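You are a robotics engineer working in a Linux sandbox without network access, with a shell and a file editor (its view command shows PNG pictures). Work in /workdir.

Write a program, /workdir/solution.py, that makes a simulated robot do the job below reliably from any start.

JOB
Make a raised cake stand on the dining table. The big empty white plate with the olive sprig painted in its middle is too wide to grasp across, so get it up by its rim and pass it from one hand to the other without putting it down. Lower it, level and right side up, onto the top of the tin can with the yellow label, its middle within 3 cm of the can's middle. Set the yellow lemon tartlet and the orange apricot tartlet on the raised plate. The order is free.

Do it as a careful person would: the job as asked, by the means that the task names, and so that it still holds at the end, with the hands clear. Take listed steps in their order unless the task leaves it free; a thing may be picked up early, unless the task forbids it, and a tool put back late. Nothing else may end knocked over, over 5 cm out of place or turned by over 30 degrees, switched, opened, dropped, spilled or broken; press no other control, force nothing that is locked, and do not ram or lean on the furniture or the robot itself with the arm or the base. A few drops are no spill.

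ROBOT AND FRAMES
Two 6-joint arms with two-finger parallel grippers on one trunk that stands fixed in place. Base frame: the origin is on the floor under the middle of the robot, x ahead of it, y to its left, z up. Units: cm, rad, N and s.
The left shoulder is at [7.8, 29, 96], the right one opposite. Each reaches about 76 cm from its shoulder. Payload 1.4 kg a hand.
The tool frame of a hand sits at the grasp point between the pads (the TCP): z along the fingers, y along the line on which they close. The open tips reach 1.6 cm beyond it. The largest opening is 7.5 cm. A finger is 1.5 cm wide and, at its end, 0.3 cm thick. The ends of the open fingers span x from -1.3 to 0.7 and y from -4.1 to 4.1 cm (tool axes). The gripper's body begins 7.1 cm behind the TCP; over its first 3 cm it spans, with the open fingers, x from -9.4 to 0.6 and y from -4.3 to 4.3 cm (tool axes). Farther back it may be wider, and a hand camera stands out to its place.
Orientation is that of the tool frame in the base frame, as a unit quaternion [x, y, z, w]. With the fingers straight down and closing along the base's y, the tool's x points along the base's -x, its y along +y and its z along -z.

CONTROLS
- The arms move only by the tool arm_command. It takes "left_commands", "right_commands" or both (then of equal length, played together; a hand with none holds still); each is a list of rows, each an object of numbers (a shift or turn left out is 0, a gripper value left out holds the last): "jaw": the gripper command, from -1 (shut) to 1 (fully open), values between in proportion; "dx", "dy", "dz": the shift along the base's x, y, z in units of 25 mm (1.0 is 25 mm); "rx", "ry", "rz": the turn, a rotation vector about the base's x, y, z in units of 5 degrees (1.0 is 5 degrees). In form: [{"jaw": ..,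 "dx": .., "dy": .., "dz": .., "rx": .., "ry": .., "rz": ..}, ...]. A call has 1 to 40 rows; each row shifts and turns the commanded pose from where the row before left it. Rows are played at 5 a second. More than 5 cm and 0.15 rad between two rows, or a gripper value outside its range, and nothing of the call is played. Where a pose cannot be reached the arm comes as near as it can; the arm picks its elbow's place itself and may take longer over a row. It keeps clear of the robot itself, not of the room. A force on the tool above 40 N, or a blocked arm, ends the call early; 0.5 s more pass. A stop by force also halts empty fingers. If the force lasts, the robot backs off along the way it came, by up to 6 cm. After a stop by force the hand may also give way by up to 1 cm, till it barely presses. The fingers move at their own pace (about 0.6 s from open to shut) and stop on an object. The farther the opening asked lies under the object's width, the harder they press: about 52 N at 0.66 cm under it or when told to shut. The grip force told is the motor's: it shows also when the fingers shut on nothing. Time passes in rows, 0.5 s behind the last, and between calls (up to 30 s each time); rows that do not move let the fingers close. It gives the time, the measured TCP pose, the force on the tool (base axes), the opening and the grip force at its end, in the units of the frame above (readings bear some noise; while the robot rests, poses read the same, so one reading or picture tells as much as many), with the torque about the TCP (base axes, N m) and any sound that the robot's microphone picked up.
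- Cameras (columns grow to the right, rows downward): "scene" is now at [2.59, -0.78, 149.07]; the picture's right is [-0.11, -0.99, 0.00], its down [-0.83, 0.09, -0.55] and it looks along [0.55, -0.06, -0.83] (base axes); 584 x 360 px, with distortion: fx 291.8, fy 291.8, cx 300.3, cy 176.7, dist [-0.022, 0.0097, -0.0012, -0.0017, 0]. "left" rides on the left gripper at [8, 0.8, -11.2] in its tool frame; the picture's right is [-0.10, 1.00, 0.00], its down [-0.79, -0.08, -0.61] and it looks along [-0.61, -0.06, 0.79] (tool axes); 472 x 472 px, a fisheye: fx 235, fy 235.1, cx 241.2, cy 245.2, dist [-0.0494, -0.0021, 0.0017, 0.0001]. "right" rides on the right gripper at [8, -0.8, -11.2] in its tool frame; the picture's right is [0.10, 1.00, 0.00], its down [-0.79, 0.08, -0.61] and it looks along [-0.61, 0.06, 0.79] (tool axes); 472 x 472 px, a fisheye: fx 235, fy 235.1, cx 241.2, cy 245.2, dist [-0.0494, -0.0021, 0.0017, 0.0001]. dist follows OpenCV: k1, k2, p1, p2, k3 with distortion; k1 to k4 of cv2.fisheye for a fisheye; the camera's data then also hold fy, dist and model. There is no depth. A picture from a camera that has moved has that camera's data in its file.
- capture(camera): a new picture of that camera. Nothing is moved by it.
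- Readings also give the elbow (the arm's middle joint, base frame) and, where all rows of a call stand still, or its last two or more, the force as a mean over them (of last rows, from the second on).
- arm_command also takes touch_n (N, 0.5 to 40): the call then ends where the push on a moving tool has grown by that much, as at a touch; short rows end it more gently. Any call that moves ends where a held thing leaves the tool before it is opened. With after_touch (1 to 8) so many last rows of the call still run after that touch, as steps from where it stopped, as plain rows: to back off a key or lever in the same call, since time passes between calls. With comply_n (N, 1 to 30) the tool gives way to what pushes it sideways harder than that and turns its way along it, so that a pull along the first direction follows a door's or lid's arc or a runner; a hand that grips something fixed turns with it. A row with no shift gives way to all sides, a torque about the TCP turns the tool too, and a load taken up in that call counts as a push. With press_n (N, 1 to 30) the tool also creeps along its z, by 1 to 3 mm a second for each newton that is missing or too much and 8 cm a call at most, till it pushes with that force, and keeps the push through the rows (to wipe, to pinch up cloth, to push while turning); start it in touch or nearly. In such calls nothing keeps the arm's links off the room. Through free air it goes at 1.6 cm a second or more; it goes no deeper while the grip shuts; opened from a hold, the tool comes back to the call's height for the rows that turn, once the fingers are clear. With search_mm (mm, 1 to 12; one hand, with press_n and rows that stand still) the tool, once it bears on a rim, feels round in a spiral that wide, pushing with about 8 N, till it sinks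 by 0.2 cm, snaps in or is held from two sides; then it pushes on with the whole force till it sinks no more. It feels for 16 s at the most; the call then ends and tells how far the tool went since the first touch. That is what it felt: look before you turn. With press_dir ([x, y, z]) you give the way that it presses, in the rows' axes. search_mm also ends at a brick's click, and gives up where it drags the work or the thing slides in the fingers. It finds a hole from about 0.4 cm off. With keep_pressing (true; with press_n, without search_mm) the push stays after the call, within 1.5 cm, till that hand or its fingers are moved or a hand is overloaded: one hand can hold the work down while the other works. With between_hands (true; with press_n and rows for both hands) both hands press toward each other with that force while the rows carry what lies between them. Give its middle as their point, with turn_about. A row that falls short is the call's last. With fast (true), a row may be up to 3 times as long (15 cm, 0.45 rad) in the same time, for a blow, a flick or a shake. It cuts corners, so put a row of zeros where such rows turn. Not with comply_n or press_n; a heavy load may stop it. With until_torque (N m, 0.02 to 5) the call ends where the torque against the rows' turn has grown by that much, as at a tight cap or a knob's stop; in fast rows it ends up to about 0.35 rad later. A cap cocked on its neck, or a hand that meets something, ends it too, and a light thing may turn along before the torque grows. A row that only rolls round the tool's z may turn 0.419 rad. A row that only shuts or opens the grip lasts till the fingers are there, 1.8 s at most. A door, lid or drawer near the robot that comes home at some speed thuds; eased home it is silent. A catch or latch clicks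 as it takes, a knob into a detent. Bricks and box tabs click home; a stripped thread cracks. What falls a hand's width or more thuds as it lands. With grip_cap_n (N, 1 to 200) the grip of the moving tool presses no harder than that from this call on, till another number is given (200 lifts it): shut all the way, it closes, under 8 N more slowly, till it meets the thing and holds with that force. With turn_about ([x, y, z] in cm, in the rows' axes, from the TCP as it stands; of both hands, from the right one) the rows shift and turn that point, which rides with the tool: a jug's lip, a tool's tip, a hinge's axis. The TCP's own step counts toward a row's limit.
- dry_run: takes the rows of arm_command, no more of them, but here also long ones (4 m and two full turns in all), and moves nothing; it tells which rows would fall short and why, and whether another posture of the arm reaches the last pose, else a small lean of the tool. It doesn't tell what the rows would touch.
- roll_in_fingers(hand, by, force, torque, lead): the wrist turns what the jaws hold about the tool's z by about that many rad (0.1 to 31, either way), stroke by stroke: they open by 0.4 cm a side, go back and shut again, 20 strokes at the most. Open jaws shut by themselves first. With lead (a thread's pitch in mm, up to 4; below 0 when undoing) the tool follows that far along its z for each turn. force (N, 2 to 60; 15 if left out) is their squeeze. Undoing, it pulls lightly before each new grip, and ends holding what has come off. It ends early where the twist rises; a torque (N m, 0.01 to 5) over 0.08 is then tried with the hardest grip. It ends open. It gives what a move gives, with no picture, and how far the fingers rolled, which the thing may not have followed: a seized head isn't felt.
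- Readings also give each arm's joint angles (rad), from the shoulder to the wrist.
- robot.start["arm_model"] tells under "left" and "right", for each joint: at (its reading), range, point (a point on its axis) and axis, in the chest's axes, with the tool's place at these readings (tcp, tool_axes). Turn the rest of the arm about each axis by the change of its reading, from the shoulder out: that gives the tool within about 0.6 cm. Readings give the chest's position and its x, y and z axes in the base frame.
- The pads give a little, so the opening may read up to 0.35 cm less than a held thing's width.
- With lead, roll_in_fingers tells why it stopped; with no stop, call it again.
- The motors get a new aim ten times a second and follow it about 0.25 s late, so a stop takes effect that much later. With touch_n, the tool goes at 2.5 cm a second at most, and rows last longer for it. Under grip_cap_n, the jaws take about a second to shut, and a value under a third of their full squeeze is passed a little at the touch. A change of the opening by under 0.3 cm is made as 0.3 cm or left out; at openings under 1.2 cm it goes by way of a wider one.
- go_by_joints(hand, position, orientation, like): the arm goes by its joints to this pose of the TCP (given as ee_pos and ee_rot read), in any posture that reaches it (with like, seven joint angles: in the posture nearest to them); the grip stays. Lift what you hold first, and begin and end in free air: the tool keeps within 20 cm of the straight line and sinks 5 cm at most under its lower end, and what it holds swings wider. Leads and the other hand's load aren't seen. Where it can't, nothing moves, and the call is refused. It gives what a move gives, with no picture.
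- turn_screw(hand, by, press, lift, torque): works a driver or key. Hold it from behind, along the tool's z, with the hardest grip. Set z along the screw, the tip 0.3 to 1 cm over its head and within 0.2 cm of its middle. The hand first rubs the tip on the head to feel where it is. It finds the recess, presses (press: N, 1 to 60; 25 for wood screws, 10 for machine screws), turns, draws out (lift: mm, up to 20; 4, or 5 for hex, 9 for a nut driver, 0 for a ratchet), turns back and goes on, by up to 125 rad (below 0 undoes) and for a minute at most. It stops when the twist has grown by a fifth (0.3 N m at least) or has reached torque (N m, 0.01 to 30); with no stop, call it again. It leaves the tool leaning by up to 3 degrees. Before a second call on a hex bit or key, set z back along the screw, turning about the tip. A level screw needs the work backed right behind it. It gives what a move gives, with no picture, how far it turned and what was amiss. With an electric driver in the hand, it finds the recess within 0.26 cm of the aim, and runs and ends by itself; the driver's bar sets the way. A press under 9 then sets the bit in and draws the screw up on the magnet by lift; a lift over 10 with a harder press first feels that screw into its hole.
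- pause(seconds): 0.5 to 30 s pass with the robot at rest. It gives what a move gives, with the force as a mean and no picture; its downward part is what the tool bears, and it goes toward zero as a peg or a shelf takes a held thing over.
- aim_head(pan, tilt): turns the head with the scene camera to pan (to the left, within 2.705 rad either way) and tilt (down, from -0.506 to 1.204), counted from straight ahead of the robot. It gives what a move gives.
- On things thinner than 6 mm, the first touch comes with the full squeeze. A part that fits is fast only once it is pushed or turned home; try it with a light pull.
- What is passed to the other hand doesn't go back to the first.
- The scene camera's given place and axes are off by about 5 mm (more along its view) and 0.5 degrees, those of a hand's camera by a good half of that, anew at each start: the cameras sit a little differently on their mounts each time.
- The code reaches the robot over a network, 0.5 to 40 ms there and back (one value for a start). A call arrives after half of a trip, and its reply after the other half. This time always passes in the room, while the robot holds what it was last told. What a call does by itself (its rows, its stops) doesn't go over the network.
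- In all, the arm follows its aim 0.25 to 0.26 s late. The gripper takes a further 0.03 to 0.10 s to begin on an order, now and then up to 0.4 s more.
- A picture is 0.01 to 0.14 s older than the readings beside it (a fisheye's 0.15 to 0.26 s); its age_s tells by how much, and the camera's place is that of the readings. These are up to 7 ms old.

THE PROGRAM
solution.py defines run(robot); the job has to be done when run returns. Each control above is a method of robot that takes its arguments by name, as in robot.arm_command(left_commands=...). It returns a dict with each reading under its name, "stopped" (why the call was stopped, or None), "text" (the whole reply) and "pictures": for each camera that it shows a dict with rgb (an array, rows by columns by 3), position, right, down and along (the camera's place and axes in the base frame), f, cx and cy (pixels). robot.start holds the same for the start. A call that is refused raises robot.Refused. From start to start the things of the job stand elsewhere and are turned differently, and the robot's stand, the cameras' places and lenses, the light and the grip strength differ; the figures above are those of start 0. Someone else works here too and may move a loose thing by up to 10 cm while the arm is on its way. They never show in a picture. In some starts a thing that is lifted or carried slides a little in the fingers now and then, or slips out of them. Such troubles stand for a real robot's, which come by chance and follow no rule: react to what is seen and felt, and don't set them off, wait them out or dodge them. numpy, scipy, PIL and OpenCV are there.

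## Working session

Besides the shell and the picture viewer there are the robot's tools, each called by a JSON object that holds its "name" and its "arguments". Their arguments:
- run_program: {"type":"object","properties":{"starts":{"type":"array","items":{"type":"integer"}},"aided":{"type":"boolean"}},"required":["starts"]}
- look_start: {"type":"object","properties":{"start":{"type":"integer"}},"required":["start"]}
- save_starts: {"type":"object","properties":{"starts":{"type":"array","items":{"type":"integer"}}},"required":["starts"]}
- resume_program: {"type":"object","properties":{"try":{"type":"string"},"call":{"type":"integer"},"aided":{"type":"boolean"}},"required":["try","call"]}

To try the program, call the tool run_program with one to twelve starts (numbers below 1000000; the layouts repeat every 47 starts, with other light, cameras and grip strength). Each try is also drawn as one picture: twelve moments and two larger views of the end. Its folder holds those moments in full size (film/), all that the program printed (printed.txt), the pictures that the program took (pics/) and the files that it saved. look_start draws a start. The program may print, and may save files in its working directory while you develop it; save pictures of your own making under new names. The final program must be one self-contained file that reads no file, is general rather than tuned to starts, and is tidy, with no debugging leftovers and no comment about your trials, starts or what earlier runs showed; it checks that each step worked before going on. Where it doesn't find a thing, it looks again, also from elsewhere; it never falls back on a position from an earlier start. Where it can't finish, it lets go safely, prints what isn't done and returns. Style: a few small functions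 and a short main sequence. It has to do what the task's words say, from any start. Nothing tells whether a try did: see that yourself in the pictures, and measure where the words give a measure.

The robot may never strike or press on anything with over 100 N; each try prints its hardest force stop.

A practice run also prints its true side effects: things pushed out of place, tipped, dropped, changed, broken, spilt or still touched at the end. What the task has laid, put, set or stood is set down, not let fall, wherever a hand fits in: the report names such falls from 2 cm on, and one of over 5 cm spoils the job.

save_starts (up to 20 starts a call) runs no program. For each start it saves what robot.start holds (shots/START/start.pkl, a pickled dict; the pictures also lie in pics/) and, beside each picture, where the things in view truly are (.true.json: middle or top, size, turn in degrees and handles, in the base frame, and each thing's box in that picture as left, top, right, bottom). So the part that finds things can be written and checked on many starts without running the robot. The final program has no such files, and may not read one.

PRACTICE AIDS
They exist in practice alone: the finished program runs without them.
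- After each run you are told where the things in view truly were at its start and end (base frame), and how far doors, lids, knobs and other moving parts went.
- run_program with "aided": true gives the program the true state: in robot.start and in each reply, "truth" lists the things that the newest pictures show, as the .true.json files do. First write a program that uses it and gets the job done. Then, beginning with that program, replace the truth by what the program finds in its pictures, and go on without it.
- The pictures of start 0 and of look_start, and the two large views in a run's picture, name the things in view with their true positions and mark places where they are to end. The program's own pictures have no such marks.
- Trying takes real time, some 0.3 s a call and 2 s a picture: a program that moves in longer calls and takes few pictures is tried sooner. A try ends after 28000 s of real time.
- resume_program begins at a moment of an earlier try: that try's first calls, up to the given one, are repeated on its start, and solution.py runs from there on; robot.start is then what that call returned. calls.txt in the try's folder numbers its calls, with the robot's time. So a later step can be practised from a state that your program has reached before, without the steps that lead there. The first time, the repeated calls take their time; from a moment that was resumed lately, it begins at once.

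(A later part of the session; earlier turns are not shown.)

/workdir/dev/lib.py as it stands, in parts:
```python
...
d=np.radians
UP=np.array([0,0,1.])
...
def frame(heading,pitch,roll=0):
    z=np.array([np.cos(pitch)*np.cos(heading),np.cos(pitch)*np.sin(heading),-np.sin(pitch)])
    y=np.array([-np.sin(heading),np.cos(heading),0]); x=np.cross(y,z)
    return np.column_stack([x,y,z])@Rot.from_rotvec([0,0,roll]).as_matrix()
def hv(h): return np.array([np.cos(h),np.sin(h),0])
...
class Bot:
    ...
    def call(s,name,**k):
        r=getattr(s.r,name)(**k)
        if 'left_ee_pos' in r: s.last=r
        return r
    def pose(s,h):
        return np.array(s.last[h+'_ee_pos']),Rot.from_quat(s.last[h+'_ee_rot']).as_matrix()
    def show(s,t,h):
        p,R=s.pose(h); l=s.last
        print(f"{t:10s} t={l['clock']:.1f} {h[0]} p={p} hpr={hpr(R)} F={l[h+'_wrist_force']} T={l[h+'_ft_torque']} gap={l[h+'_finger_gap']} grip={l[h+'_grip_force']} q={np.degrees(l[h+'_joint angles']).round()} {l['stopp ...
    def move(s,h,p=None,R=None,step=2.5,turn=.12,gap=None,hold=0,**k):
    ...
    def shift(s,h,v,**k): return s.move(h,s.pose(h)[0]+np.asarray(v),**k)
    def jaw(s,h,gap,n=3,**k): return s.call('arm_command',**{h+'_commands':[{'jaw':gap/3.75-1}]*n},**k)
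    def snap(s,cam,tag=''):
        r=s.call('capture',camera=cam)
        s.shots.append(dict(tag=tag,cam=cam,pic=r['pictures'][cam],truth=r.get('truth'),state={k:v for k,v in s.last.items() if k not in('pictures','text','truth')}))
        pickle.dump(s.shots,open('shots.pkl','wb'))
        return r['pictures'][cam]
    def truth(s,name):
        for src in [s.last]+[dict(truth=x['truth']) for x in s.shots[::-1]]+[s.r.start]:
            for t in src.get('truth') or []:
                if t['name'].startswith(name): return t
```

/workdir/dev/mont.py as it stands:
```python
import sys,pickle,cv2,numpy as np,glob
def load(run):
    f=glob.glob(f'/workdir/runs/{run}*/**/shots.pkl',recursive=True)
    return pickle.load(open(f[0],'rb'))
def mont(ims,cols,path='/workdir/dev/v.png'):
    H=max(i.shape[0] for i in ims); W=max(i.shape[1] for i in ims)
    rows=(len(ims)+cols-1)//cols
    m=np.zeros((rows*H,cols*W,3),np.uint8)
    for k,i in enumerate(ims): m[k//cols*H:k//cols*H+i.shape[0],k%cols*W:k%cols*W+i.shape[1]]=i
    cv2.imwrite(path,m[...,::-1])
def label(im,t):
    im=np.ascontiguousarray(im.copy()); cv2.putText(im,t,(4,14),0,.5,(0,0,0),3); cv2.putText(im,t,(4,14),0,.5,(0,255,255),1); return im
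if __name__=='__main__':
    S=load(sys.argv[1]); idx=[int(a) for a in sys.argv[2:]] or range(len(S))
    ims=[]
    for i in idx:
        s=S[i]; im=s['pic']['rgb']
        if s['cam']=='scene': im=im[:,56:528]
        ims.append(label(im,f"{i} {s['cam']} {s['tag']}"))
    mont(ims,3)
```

{"name": "run_program", "arguments": {"starts": [0], "aided": true}}

```text
start 0: the program ran to its end; ended at 20 s after 25 calls; force stops 0; side effects: none; picture: runs/005_start0/film.png
truly, at the start (base frame, cm): dinner plate middle [52.2, -34.7, 77.4], turned -82.0 degrees; can of fruit middle [62.4, -13.1, 82.2], turned 16.0 degrees; lemon tartlet middle [47.2, 20.0, 78.1], turned -136.0 degrees; apricot tartlet middle [70.9, 23.1, 78.8], turned -56.0 degrees
truly, at the end (base frame, cm): dinner plate middle [52.2, -34.7, 77.4], turned -82.0 degrees; can of fruit middle [62.4, -13.1, 82.2], turned 16.0 degrees; lemon tartlet middle [47.2, 20.0, 78.1], turned -136.0 degrees; apricot tartlet middle [70.9, 23.1, 78.8], turned -56.0 degrees
[ 40.08 -43.19  80.75] hpr=[35.14 21.21 89.82] F=[-0.9, -1.3, 2.6] T=[0.06, 0.0, 0.01] gap=3.02 grip=0.0 q=[-47.  43.   0. 121.  -2.  23.  21.] 
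down       t=10.6 r p=[ 40.1  -43.14  80.56] hpr=[35.26 21.33 90.07] F=[-1.5, -1.1, 0.6] T=[0.1, -0.02, 0.0] gap=3.02 grip=0.1 q=[-47.  43.   0. 121.  -3.  23.  21.] 
down       t=11.3 r p=[ 40.04 -43.1   80.29] hpr=[35.29 21.4  90.22] F=[-1.7, 0.5, 3.4] T=[0.09, -0.02, 0.02] gap=3.02 grip=0.0 q=[-47.  43.   0. 121.  -3.  23.  21.] 
down       t=12.1 r p=[ 39.95 -43.03  79.92] hpr=[35.35 21.55 90.52] F=[-1.2, 1.5, 2.7] T=[0.11, 0.02, 0.03] gap=3.02 grip=0.1 q=[-47.  44.   0. 121.  -3.  23.  21.] 
down       t=12.8 r p=[ 39.99 -43.02  79.72] hpr=[35.38 21.44 90.31] F=[-2.0, 1.0, 2.8] T=[0.07, -0.01, 0.03] gap=3.02 grip=0.0 q=[-47.  44.   0. 121.  -4.  23.  21.] 
down       t=13.6 r p=[ 39.95 -43.    79.43] hpr=[35.38 21.44 90.31] F=[-1.6, 0.2, 2.5] T=[0.07, -0.01, 0.07] gap=3.02 grip=0.0 q=[-47.  45.   0. 121.  -4.  23.  21.] 
down       t=14.3 r p=[ 39.93 -42.97  78.98] hpr=[35.38 21.44 90.31] F=[-1.7, 1.3, 4.0] T=[0.04, -0.02, 0.05] gap=3.02 grip=0.1 q=[-47.  46.   0. 121.  -5.  23.  21.] 
down       t=15.1 r p=[ 39.96 -43.07  78.92] hpr=[35.2  21.36 90.13] F=[-1.7, 3.8, 3.7] T=[0.07, 0.0, -0.01] gap=3.02 grip=0.0 q=[-47.  46.   0. 120.  -5.  23.  20.] 
down       t=15.8 r p=[ 40.01 -43.11  78.85] hpr=[35.22 21.4  89.84] F=[-2.3, 2.1, 6.1] T=[-0.36, 0.14, -0.23] gap=2.99 grip=0.0 q=[-47.  46.   0. 120.  -6.  23.  20.] 
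down       t=16.6 r p=[ 40.1  -43.18  78.81] hpr=[35.24 21.06 89.37] F=[-3.7, 3.1, 6.5] T=[-0.36, 0.16, -0.28] gap=2.99 grip=0.0 q=[-47.  46.   0. 120.  -6.  22.  20.] 
down       t=17.3 r p=[ 40.18 -43.23  78.74] hpr=[35.08 20.42 88.65] F=[-4.1, 2.6, 8.0] T=[-0.49, 0.21, -0.32] gap=2.99 grip=0.1 q=[-47.  47.   0. 120.  -7.  22.  20.] 
down       t=18.1 r p=[ 40.3  -43.35  78.75] hpr=[35.31 19.6  88.19] F=[-3.5, 2.1, 7.8] T=[-0.67, 0.18, -0.39] gap=2.95 grip=0.1 q=[-47.  47.   0. 120.  -7.  21.  20.] 
down       t=18.8 r p=[ 40.4 -43.4  78.7] hpr=[35.25 19.24 87.81] F=[-5.3, 3.6, 9.3] T=[-0.84, 0.19, -0.52] gap=2.95 grip=0.1 q=[-47.  48.   0. 119.  -8.  21.  20.] 
down       t=19.6 r p=[ 40.43 -43.44  78.67] hpr=[35.22 18.72 87.34] F=[-4.5, 2.5, 11.7] T=[-0.92, 0.21, -0.54] gap=2.95 grip=0.0 q=[-47.  48.   0. 119.  -8.  20.  20.] 
down       t=20.3 r p=[ 40.54 -43.5   78.59] hpr=[35.2  18.16 86.43] F=[-4.7, 2.4, 10.5] T=[-0.83, 0.16, -0.45] gap=2.95 grip=0.0 q=[-47.  48.   0. 119. -10.  20.  20.]
```

```bash
cd /workdir; head -6 runs/005_start0/printed.txt; ls runs/005_start0; python3 dev/mont.py 005
```

```text
park       t=2.1 l p=[ 25.9   43.63 102.04] hpr=[90.06 89.77 89.94] F=[-3.0, -2.5, -2.9] T=[0.07, 0.02, 0.04] gap=7.49 grip=0.0 q=[-29.   2.   0.  93.  85.  90. -29.] 
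pre0       t=6.5 r p=[ 35.83 -46.21  94.59] hpr=[35.16 22.75 88.84] F=[-0.5, -2.7, 0.3] T=[-0.09, 0.05, 0.02] gap=3.02 grip=0.0 q=[-55.  24.   0. 108.  50.  23.  -2.] 
pre1       t=8.8 r p=[ 38.24 -44.25  82.42] hpr=[35.33 21.7  90.63] F=[-0.8, -0.4, 0.7] T=[-0.03, -0.03, 0.0] gap=3.02 grip=0.1 q=[-50.  39.   0. 119.  11.  22.  12.] 
pre2       t=9.8 r p=[ 40.08 -43.19  80.75] hpr=[35.14 21.21 89.82] F=[-0.9, -1.3, 2.6] T=[0.06, 0.0, 0.01] gap=3.02 grip=0.0 q=[-47.  43.   0. 121.  -2.  23.  21.] 
down       t=10.6 r p=[ 40.1  -43.14  80.56] hpr=[35.26 21.33 90.07] F=[-1.5, -1.1, 0.6] T=[0.1, -0.02, 0.0] gap=3.02 grip=0.1 q=[-47.  43.   0. 121.  -3.  23.  21.] 
down       t=11.3 r p=[ 40.04 -43.1   80.29] hpr=[35.29 21.4  90.22] F=[-1.7, 0.5, 3.4] T=[0.09, -0.02, 0.02] gap=3.02 grip=0.0 q=[-47.  43.   0. 121.  -3.  23.  21.] 
calls.txt
film
film.png
pics
printed.txt
shots.pkl
solution.py
```

View /workdir/dev/v.png

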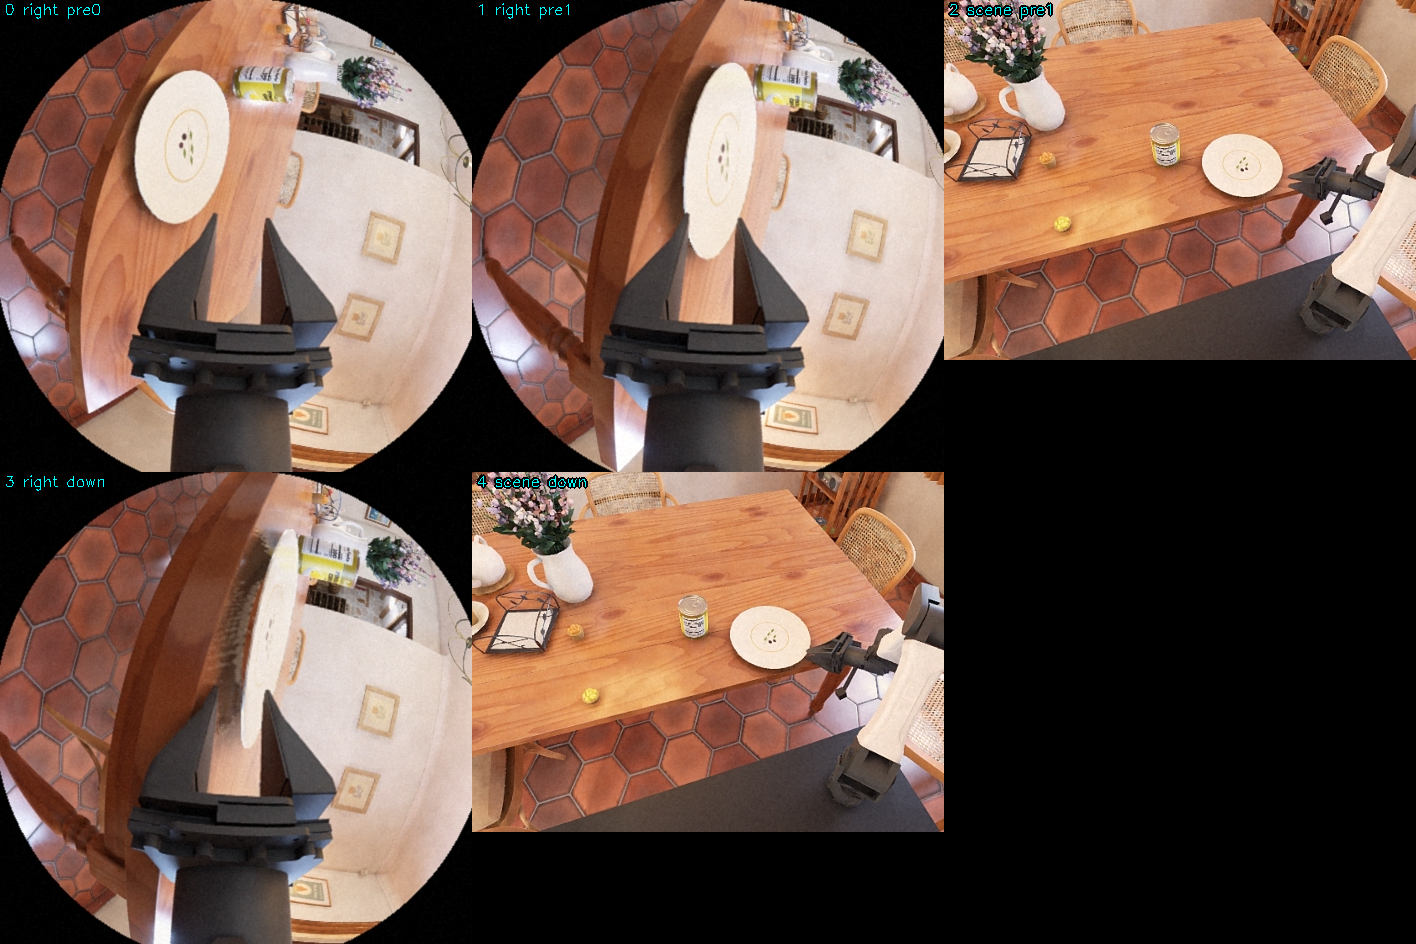

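```bash
cd /workdir; cat > dev/cam.py <<'E'
import numpy as np, cv2
from scipy.spatial.transform import Rotation as Rot
class Cam:
    def __init__(s,pic):
        s.rgb=pic['rgb']; s.p=np.array(pic['position'],float)
        s.R=Rot.from_matrix(np.column_stack([pic['right'],pic['down'],pic['along']])).as_matrix()
        s.f=np.array([pic['f'],pic.get('fy',pic['f'])]); s.c=np.array([pic['cx'],pic['cy']]); s.k=np.array(pic['dist'],float); s.fish=pic['model']=='fisheye'
        s.K=np.array([[s.f[0],0,s.c[0]],[0,s.f[1],s.c[1]],[0,0,1]])
    def project(s,P):
        q=(np.asarray(P,float)-s.p)@s.R
        if s.fish:
            r=np.hypot(q[...,0],q[...,1])+1e-9; t=np.arctan2(r,q[...,2]); t2=t*t; k=s.k
            m=q[...,:2]*(t*(1+t2*(k[0]+t2*(k[1]+t2*(k[2]+t2*k[3]))))/r)[...,None]
        else:
            z=np.maximum(q[...,2],1e-3); x=q[...,0]/z; y=q[...,1]/z; r2=x*x+y*y; k1,k2,p1,p2,k3=s.k; g=1+r2*(k1+r2*(k2+r2*k3))
            m=np.stack([x*g+2*p1*x*y+p2*(r2+2*x*x),y*g+p1*(r2+2*y*y)+2*p2*x*y],-1)
        return m*s.f+s.c
    def rays(s,uv):
        uv=np.asarray(uv,float).reshape(-1,1,2)
        m=(cv2.fisheye.undistortPoints(uv,s.K,s.k) if s.fish else cv2.undistortPoints(uv,s.K,s.k)).reshape(-1,2)
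        v=np.c_[m,np.ones(len(m))]@s.R.T
        return v/np.linalg.norm(v,axis=1,keepdims=True)
    def on_plane(s,uv,z):
        v=s.rays(uv); return s.p+v*((z-s.p[2])/v[:,2])[:,None]
E
cat > dev/t1.py <<'E'
import sys; sys.path.insert(0,'/workdir/dev')
from mont import *; from cam import *
np.set_printoptions(precision=2, suppress=True)
S=load('005'); s=S[0]; c=Cam(s['pic']); st=s['state']
p=np.array(st['right_ee_pos']); R=Rot.from_quat(st['right_ee_rot']).as_matrix()
print((c.p-p)@R, c.R.T@R)
for uv in [(214,213),(185,252),(150,292),(140,320),(217,213),(207,300),(196,320),(268,216),(300,255),(335,300),(337,322),(264,217),(283,300),(295,322),(130,355),(331,358),(172,440),(291,440)]:
    v=c.rays(uv)[0]@R; o=(c.p-p)@R; print(uv,o+v*(0.6-o[0])/v[0])
# top-down of plate from scene and hand
ims=[]
for s in [S[0],S[2]]:
    c=Cam(s['pic']); g=np.mgrid[-15:15:.05,-15:15:.05]; P=np.stack([52.2-g[0],-34.7-g[1],0*g[0]+78.3],-1); uv=c.project(P).astype(np.float32)
    im=cv2.remap(c.rgb,uv[...,0],uv[...,1],cv2.INTER_CUBIC); cv2.circle(im,(300,300),int(12.2/.05),(255,0,0),1); cv2.circle(im,(300,300),2,(255,0,0),1); ims.append(im)
ims.append(cv2.resize(S[3]['pic']['rgb'][40:340,130:430],None,fx=2,fy=2,interpolation=cv2.INTER_CUBIC))
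mont(ims,3)
E
python3 dev/t1.py
```

```text
[  7.95  -0.82 -11.16] [[ 0.1   1.    0.  ]
 [-0.79  0.08 -0.61]
 [-0.61  0.06  0.79]]
(214, 213) [ 0.6  -1.81  1.44]
(185, 252) [ 0.6  -2.87 -2.5 ]
(150, 292) [ 0.6  -3.89 -5.24]
(140, 320) [ 0.6  -3.93 -6.69]
(217, 213) [ 0.6  -1.62  1.47]
(207, 300) [ 0.6  -1.47 -5.33]
(196, 320) [ 0.6  -1.79 -6.34]
(268, 216) [0.6  1.59 1.63]
(300, 255) [ 0.6   2.96 -2.05]
(335, 300) [ 0.6   4.09 -5.06]
(337, 322) [ 0.6   3.85 -6.27]
(264, 217) [0.6  1.32 1.46]
(283, 300) [ 0.6   1.63 -5.1 ]
(295, 322) [ 0.6   1.99 -6.21]
(130, 355) [ 0.6  -3.93 -8.23]
(331, 358) [ 0.6   3.18 -7.91]
(172, 440) [  0.6   -2.1  -10.99]
(291, 440) [  0.6    1.38 -10.87]
```

View /workdir/dev/v.png

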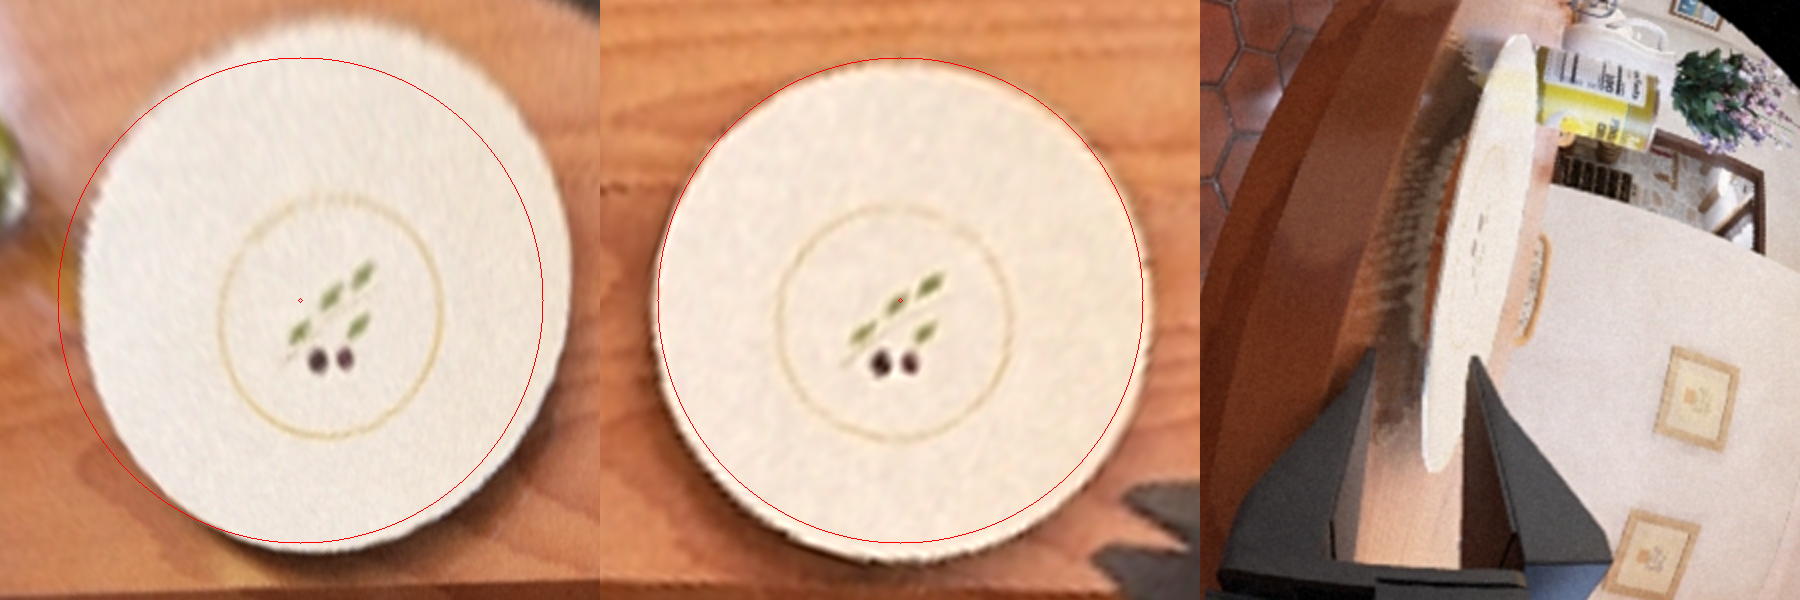

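```bash
cd /workdir; cat > dev/e3.py <<'E'
def run(robot):
    b=Bot(robot)
    def pl(): 
        t=b.truth('dinner'); print('     plate',t['centre'],t['tilt'],t['foot_top_z'],t['yaw'])
    c=np.array(b.truth('dinner')['centre']); c[2]=76.5
    b.move('left',[26,44,102],step=4); b.show('park','left')
    b.call('aim_head',pan=-0.3,tilt=0.95)
    H=d(35); R=frame(H,d(24),d(90)); u=hv(H)
    b.move('right',c-20*u+18*UP,R,gap=3.0)
    b.move('right',c-17*u+6*UP,R); b.move('right',c-16*u+4*UP,R); b.show('pre1','right')
    b.shift('right',[0,0,-3],step=.15,touch_n=4); b.show('touch','right')
    z=b.pose('right')[0][2]
    for r in [14,12.5,11.5,10.5,9.7]:
        b.move('right',c-r*u+(z+.1-76.5)*UP,R,step=.5); b.show('in','right'); pl()
    b.snap('right','in'); b.snap('scene','in')
    b.jaw('right',1.5); b.show('jaw','right'); pl()
    b.jaw('right',0); b.show('shut','right'); pl()
    b.snap('right','shut')
    for i in range(5):
        b.shift('right',[0,0,1.5],step=.5); b.show('up','right'); pl()
    b.snap('right','up'); b.snap('scene','up')
    for i in range(3):
        b.call('pause',seconds=5); b.show('wait','right'); pl()
E
cat dev/lib.py dev/e3.py > solution.py
```

```text
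(no output)
```

{"name": "run_program", "arguments": {"starts": [0], "aided": true}}

```text
start 0: the program ran to its end; ended at 42 s after 26 calls; force stops 0; side effects: dinner plate is still touched; picture: runs/006_start0/film.png
truly, at the start (base frame, cm): dinner plate middle [52.2, -34.7, 77.4], turned -82.0 degrees; can of fruit middle [62.4, -13.1, 82.2], turned 16.0 degrees; lemon tartlet middle [47.2, 20.0, 78.1], turned -136.0 degrees; apricot tartlet middle [70.9, 23.1, 78.8], turned -56.0 degrees
truly, at the end (base frame, cm): dinner plate middle [54.2, -32.9, 80.3], turned -85.0 degrees; can of fruit middle [62.4, -13.1, 82.2], turned 16.0 degrees; lemon tartlet middle [47.2, 20.0, 78.1], turned -136.0 degrees; apricot tartlet middle [70.9, 23.1, 78.8], turned -56.0 degrees
 
     plate [54.1, -33.5, 77.5] 1 [76.4, 78.6] -82.0
in         t=16.3 r p=[ 44.18 -40.14  80.21] hpr=[34.87 23.58 89.84] F=[-1.4, -1.8, 1.7] T=[-0.04, 0.08, 0.04] gap=3.06 grip=1.5 q=[-39.  43.   0. 122. -18.  28.  36.] 
     plate [54.8, -33.0, 77.5] 1 [76.3, 78.7] -83.0
jaw        t=17.7 r p=[ 44.16 -40.11  80.17] hpr=[34.94 23.71 89.96] F=[-2.1, -0.1, 1.5] T=[-0.02, -0.02, 0.01] gap=1.55 grip=0.9 q=[-39.  43.   0. 122. -18.  29.  36.] 
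     plate [55.0, -32.8, 77.8] 3 [76.0, 79.5] -83.0
shut       t=19.1 r p=[ 44.3  -40.06  80.62] hpr=[35.58 22.1  88.9 ] F=[-1.6, 0.3, 0.1] T=[-0.08, -0.14, -0.13] gap=0.29 grip=51.8 q=[-39.  43.   0. 122. -19.  27.  36.] 
     plate [55.3, -32.7, 78.2] 7 [75.7, 80.7] -84.0
up         t=20.2 r p=[ 44.43 -39.99  81.49] hpr=[35.57 22.24 88.82] F=[1.2, -2.0, -2.8] T=[-0.01, -0.22, 0.02] gap=0.25 grip=51.6 q=[-38.  41.   0. 122. -18.  27.  36.] 
     plate [55.4, -32.6, 78.5] 9 [75.7, 81.3] -84.0
up         t=21.4 r p=[ 44.39 -39.91  82.48] hpr=[35.59 23.24 89.88] F=[1.7, -1.7, -6.0] T=[-0.1, -0.09, 0.01] gap=0.25 grip=52.3 q=[-38.  39.   0. 122. -14.  28.  36.] 
     plate [55.2, -32.7, 78.8] 12 [75.4, 82.3] -84.0
up         t=22.5 r p=[ 44.22 -39.9   83.51] hpr=[35.39 24.25 90.72] F=[2.8, -2.5, -6.2] T=[-0.17, 0.02, 0.08] gap=0.29 grip=51.9 q=[-38.  36.   0. 122. -11.  29.  36.] 
     plate [54.9, -32.7, 79.2] 15 [75.0, 83.4] -84.0
up         t=23.7 r p=[ 44.01 -39.86  84.55] hpr=[35.38 25.64 91.78] F=[1.7, -0.5, -7.4] T=[-0.11, 0.05, 0.15] gap=0.29 grip=52.1 q=[-38.  34.   0. 122.  -7.  30.  36.] 
     plate [54.5, -32.8, 79.7] 18 [74.9, 84.5] -85.0
up         t=24.8 r p=[ 43.82 -39.83  85.71] hpr=[35.18 26.26 92.18] F=[1.3, 0.1, -7.9] T=[-0.15, 0.18, 0.0] gap=0.29 grip=52.3 q=[-38.  31.   0. 122.  -4.  31.  36.] 
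     plate [54.2, -32.9, 80.3] 21 [74.7, 85.8] -85.0
wait       t=30.5 r p=[ 43.82 -39.83  85.7 ] hpr=[35.18 26.26 92.18] F=[0.7, -1.3, -6.7] T=[-0.19, 0.21, 0.06] gap=0.29 grip=52.2 q=[-38.  31.   0. 122.  -4.  31.  36.] 
     plate [54.2, -32.9, 80.3] 21 [74.7, 85.8] -85.0
wait       t=36.0 r p=[ 43.82 -39.83  85.71] hpr=[35.18 26.26 92.18] F=[0.0, 0.7, -7.2] T=[-0.18, 0.2, 0.06] gap=0.29 grip=52.1 q=[-38.  31.   0. 122.  -4.  31.  36.] 
     plate [54.2, -32.9, 80.3] 21 [74.7, 85.8] -85.0
wait       t=41.5 r p=[ 43.82 -39.83  85.71] hpr=[35.18 26.26 92.18] F=[0.8, -0.9, -7.4] T=[-0.19, 0.19, 0.09] gap=0.29 grip=52.2 q=[-38.  31.   0. 122.  -4.  31.  36.] 
     plate [54.2, -32.9, 80.3] 21 [74.7, 85.8] -85.0
```

```bash
cd /workdir; head -13 runs/006_start0/printed.txt;  python3 dev/mont.py 006
```

```text
park       t=2.1 l p=[ 25.9   43.63 102.04] hpr=[90.06 89.77 89.94] F=[-3.0, -2.5, -2.9] T=[0.07, 0.02, 0.04] gap=7.49 grip=0.0 q=[-29.   2.   0.  93.  85.  90. -29.] 
pre1       t=8.8 r p=[ 39.05 -43.69  80.43] hpr=[35.49 23.37 90.82] F=[-1.6, 0.3, 2.8] T=[0.05, 0.05, 0.03] gap=3.02 grip=0.0 q=[-48.  42.   0. 119.   5.  24.  16.] 
touch      t=10.3 r p=[ 39.07 -43.61  80.05] hpr=[35.41 23.18 90.81] F=[0.5, -0.2, -1.4] T=[0.04, 0.02, -0.01] gap=3.02 grip=0.1 q=[-48.  43.   0. 120.   3.  24.  16.] stopped in row 5 (right hand): the force on the tool changed by as much as was asked; the commanded pose now lies on the row's line, as far along as the tool got
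in         t=11.7 r p=[ 40.46 -42.51  80.14] hpr=[35.26 23.91 91.14] F=[1.3, -3.7, -2.2] T=[0.03, -0.07, 0.04] gap=3.02 grip=0.0 q=[-45.  42.   0. 121.  -4.  26.  23.] 
     plate [52.2, -34.7, 77.4] 0 [76.5, 78.3] -82.0
in         t=13.0 r p=[ 41.84 -42.01  79.9 ] hpr=[34.59 25.18 89.79] F=[-1.3, -0.9, -1.3] T=[0.0, 0.02, 0.06] gap=3.02 grip=0.5 q=[-43.  42.   0. 121.  -8.  28.  27.] 
     plate [52.4, -34.6, 77.4] 0 [76.5, 78.3] -82.0
in         t=14.2 r p=[ 42.93 -41.56  80.08] hpr=[34.4  24.91 89.23] F=[-3.7, 3.9, 0.8] T=[-0.08, -0.03, -0.06] gap=3.02 grip=0.6 q=[-41.  42.   0. 121. -12.  28.  30.] 
     plate [53.3, -34.1, 77.5] 1 [76.4, 78.5] -82.0
in         t=15.3 r p=[ 43.65 -40.87  80.1 ] hpr=[34.6  24.25 89.81] F=[-1.8, -1.5, -0.2] T=[-0.01, 0.05, 0.02] gap=3.06 grip=1.2 q=[-40.  43.   0. 122. -16.  28.  34.] 
     plate [54.1, -33.5, 77.5] 1 [76.4, 78.6] -82.0
in         t=16.3 r p=[ 44.18 -40.14  80.21] hpr=[34.87 23.58 89.84] F=[-1.4, -1.8, 1.7] T=[-0.04, 0.08, 0.04] gap=3.06 grip=1.5 q=[-39.  43.   0. 122. -18.  28.  36.] 
     plate [54.8, -33.0, 77.5] 1 [76.3, 78.7] -83.0
```

View /workdir/dev/v.png

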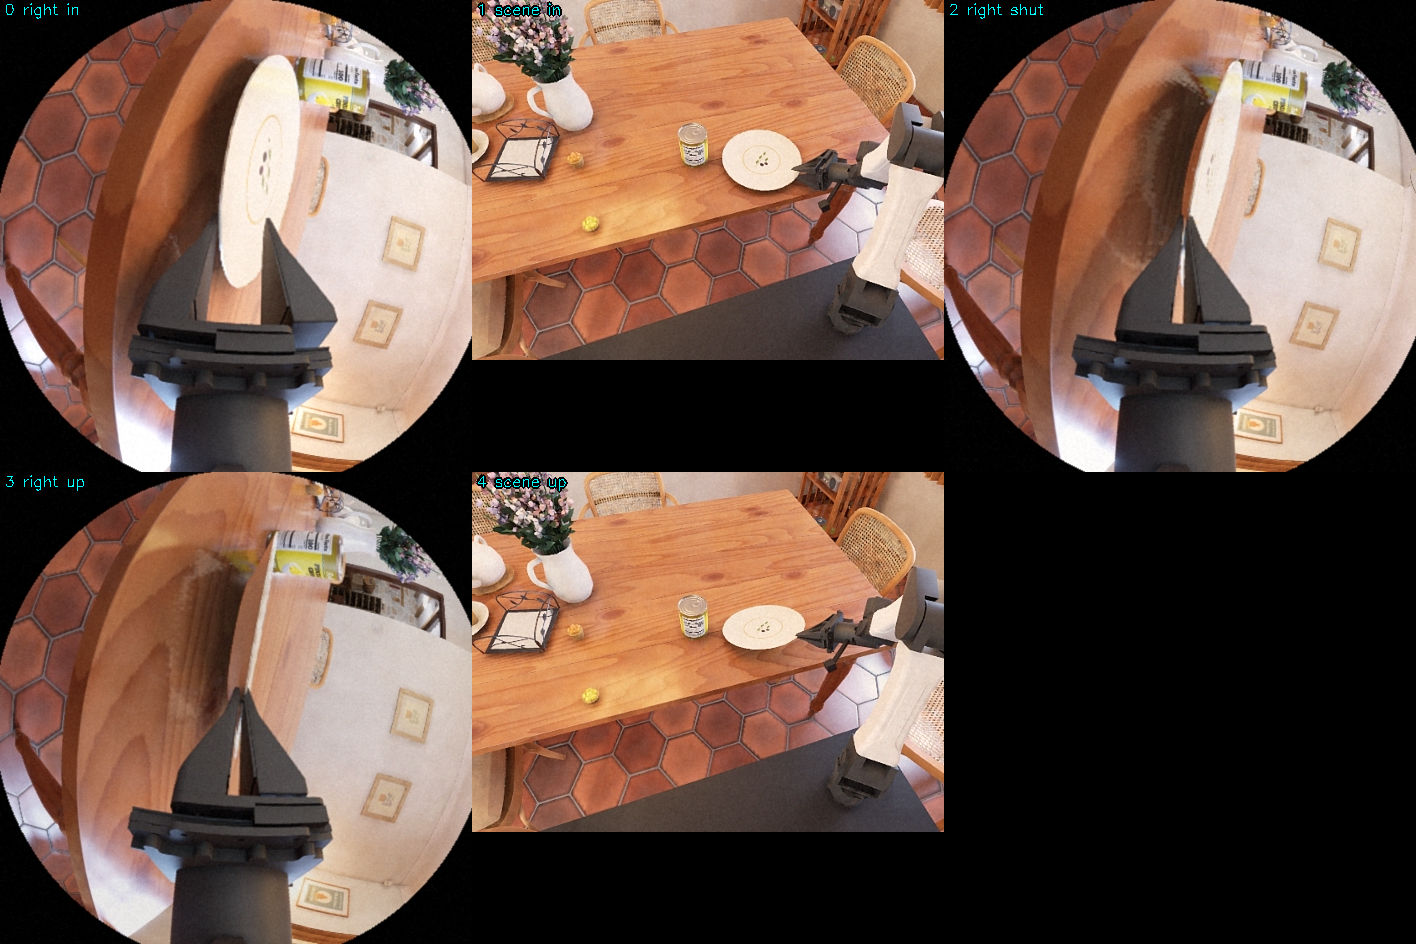

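```bash
cd /workdir; cat > dev/e3.py <<'E'
def run(robot):
    b=Bot(robot)
    def pl(): 
        t=b.truth('dinner'); p,R=b.pose('right'); print('     plate',t['centre'],t['tilt'],t['yaw'],'in tool',(np.array(t['centre'])-p)@R)
    c=np.array(b.truth('dinner')['centre']); c[2]=76.5
    b.move('left',[26,44,102],step=4)
    b.call('aim_head',pan=-0.3,tilt=0.95)
    H=d(35); R=frame(H,d(23),d(90)); u=hv(H)
    b.move('right',c-20*u+18*UP,R,gap=3.0)
    b.move('right',c-17*u+6*UP,R); b.move('right',c-16*u+4*UP,R); b.show('pre1','right')
    b.call('arm_command',right_commands=[{}]*8,press_n=2,press_dir=[0,0,-1]); b.show('touch','right')
    for r in [2,1.5,1,1,1]:
        b.shift('right',r*u,step=.4,press_n=2,press_dir=[0,0,-1]); b.show('in','right'); pl()
    b.snap('right','in')
    b.jaw('right',1.5); b.show('jaw','right'); pl()
    b.jaw('right',0); b.show('shut','right'); pl()
    b.snap('right','shut')
    for i in range(5):
        b.move('right',b.pose('right')[0]+2*UP,frame(H,d(18-4*i),d(90)),step=.5); b.show('up','right'); pl()
    b.snap('right','up'); b.snap('scene','up')
    for i in range(3):
        b.call('pause',seconds=5); b.show('wait','right'); pl()
E
cat dev/lib.py dev/e3.py > solution.py
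```

```text
(no output)
```

{"name": "run_program", "arguments": {"starts": [0], "aided": true}}

```text
start 0: the program ran to its end; ended at 44 s after 25 calls; force stops 0; side effects: dinner plate is still touched; picture: runs/007_start0/film.png
truly, at the start (base frame, cm): dinner plate middle [52.2, -34.7, 77.4], turned -82.0 degrees; can of fruit middle [62.4, -13.1, 82.2], turned 16.0 degrees; lemon tartlet middle [47.2, 20.0, 78.1], turned -136.0 degrees; apricot tartlet middle [70.9, 23.1, 78.8], turned -56.0 degrees
truly, at the end (base frame, cm): dinner plate middle [52.5, -33.3, 87.0], turned -83.0 degrees; can of fruit middle [62.4, -13.1, 82.2], turned 16.0 degrees; lemon tartlet middle [47.2, 20.0, 78.1], turned -136.0 degrees; apricot tartlet middle [70.9, 23.1, 78.8], turned -56.0 degrees
0] gap=3.02 grip=0.0 q=[-40.  48.   0. 121. -26.  26.  39.] 
     plate [52.3, -34.6, 77.4] 0 -82.0 in tool [0.91 2.24 9.86]
jaw        t=18.6 r p=[ 44.59 -40.51  78.18] hpr=[34.19 21.86 89.11] F=[-2.0, -1.3, 3.7] T=[0.05, -0.02, 0.01] gap=1.51 grip=0.1 q=[-39.  49.   0. 121. -26.  27.  38.] 
     plate [52.7, -34.2, 77.4] 0 -83.0 in tool [0.61 3.1  9.81]
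shut       t=20.0 r p=[ 44.83 -40.52  79.01] hpr=[35.29 18.67 87.1 ] F=[-1.3, -1.8, 3.1] T=[0.31, -0.64, -0.16] gap=0.36 grip=51.7 q=[-39.  49.   0. 121. -28.  24.  38.] 
     plate [52.9, -34.1, 78.0] 5 -83.0 in tool [ 0.46  2.37 10.08]
up         t=21.4 r p=[ 44.86 -40.29  79.85] hpr=[35.3  19.47 89.18] F=[1.7, -1.9, -1.7] T=[-0.03, -0.58, -0.05] gap=0.32 grip=52.1 q=[-39.  47.   0. 121. -26.  25.  40.] 
     plate [53.0, -34.0, 78.3] 8 -84.0 in tool [ 0.4   1.97 10.21]
up         t=22.7 r p=[ 44.41 -39.92  80.25] hpr=[34.18 18.56 93.57] F=[2.1, -1.3, -4.3] T=[-0.16, -0.05, 0.05] gap=0.32 grip=51.7 q=[-39.  47.   0. 125. -32.  25.  47.] 
     plate [52.9, -33.8, 78.7] 11 -87.0 in tool [ 0.41  1.84 10.41]
up         t=24.1 r p=[ 44.63 -40.07  81.31] hpr=[32.09 12.27 93.06] F=[0.2, -0.6, -2.5] T=[-0.33, 0.56, -0.1] gap=0.32 grip=51.9 q=[-40.  50.   0. 128. -53.  22.  60.] 
     plate [53.6, -34.4, 80.8] 9 -89.0 in tool [ 0.13  1.75 10.48]
up         t=25.4 r p=[ 44.32 -39.63  84.07] hpr=[37.35  3.51 90.34] F=[-2.2, -0.2, -1.6] T=[-0.33, 0.51, -0.04] gap=0.32 grip=51.7 q=[-40.  54.   0. 127. -75.  13.  75.] 
     plate [52.7, -33.3, 85.3] 11 -82.0 in tool [-0.04  1.87 10.41]
up         t=26.8 r p=[ 44.15 -39.47  85.56] hpr=[36.48  1.63 90.9 ] F=[2.9, -0.7, -11.7] T=[-0.37, 0.36, 0.03] gap=0.32 grip=52.2 q=[-40.  54.   0. 128. -86.  14.  84.] 
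     plate [52.5, -33.3, 87.0] 13 -83.0 in tool [ 0.02  1.74 10.34]
wait       t=32.4 r p=[ 44.14 -39.5   85.55] hpr=[36.48  1.63 90.9 ] F=[2.4, 0.2, -8.5] T=[-0.28, 0.4, 0.03] gap=0.32 grip=51.9 q=[-40.  54.   0. 128. -86.  14.  84.] 
     plate [52.5, -33.3, 87.0] 12 -83.0 in tool [ 0.04  1.75 10.36]
wait       t=38.0 r p=[ 44.14 -39.5   85.55] hpr=[36.48  1.63 90.9 ] F=[2.0, -1.1, -8.4] T=[-0.34, 0.4, 0.01] gap=0.32 grip=51.5 q=[-40.  54.   0. 128. -86.  14.  84.] 
     plate [52.5, -33.3, 87.0] 12 -83.0 in tool [ 0.04  1.75 10.36]
wait       t=43.5 r p=[ 44.14 -39.5   85.55] hpr=[36.48  1.63 90.9 ] F=[1.4, -0.5, -8.0] T=[-0.33, 0.43, 0.0] gap=0.32 grip=51.9 q=[-40.  54.   0. 128. -86.  14.  84.] 
     plate [52.5, -33.3, 87.0] 12 -83.0 in tool [ 0.04  1.75 10.36]
```

```bash
cd /workdir; head -14 runs/007_start0/printed.txt;  python3 dev/mont.py 007 0 1 2
```

```text
pre1       t=8.8 r p=[ 39.11 -43.77  80.4 ] hpr=[35.15 22.36 90.07] F=[-1.2, -0.6, 2.6] T=[0.03, 0.06, 0.02] gap=3.02 grip=0.0 q=[-49.  43.   0. 120.   3.  23.  16.] 
touch      t=10.9 r p=[ 39.08 -43.67  78.81] hpr=[35.1  21.88 90.03] F=[-1.6, 4.2, 5.3] T=[-0.24, 0.1, -0.12] gap=3.02 grip=0.0 q=[-49.  46.   0. 120.  -1.  23.  16.] 
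in         t=12.4 r p=[ 40.84 -43.23  78.82] hpr=[34.48 21.29 89.48] F=[-3.2, -2.8, 5.6] T=[-0.19, 0.06, -0.11] gap=2.99 grip=0.1 q=[-46.  47.   0. 120.  -9.  23.  24.] 
     plate [52.2, -34.7, 77.4] 0 -82.0 in tool [ 0.56  3.83 13.74]
in         t=13.8 r p=[ 42.15 -42.55  78.8 ] hpr=[34.29 20.98 89.23] F=[-3.4, -2.6, 5.0] T=[-0.13, 0.06, -0.03] gap=2.99 grip=0.1 q=[-44.  47.   0. 121. -16.  24.  29.] 
     plate [52.2, -34.7, 77.4] 0 -82.0 in tool [ 0.78  3.26 12.38]
in         t=14.9 r p=[ 42.99 -42.06  78.76] hpr=[34.1  20.68 88.98] F=[-4.0, -3.6, 6.7] T=[-0.07, 0.06, -0.02] gap=2.99 grip=0.0 q=[-43.  47.   0. 121. -20.  24.  33.] 
     plate [52.2, -34.7, 77.4] 0 -82.0 in tool [ 0.88  2.89 11.48]
in         t=16.1 r p=[ 43.82 -41.5   78.78] hpr=[34.21 20.56 88.97] F=[-3.1, -2.9, 5.8] T=[-0.06, 0.07, 0.0] gap=2.99 grip=0.1 q=[-41.  48.   0. 121. -23.  25.  36.] 
     plate [52.2, -34.7, 77.4] 0 -82.0 in tool [ 0.87  2.5  10.55]
in         t=17.2 r p=[ 44.56 -41.01  78.8 ] hpr=[34.17 20.65 88.92] F=[-4.3, -3.2, 6.5] T=[-0.07, -0.03, 0.0] gap=3.02 grip=0.0 q=[-40.  48.   0. 121. -26.  26.  39.] 
     plate [52.3, -34.6, 77.4] 0 -82.0 in tool [0.91 2.24 9.86]
jaw        t=18.6 r p=[ 44.59 -40.51  78.18] hpr=[34.19 21.86 89.11] F=[-2.0, -1.3, 3.7] T=[0.05, -0.02, 0.01] gap=1.51 grip=0.1 q=[-39.  49.   0. 121. -26.  27.  38.] 
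     plate [52.7, -34.2, 77.4] 0 -83.0 in tool [0.61 3.1  9.81]
```

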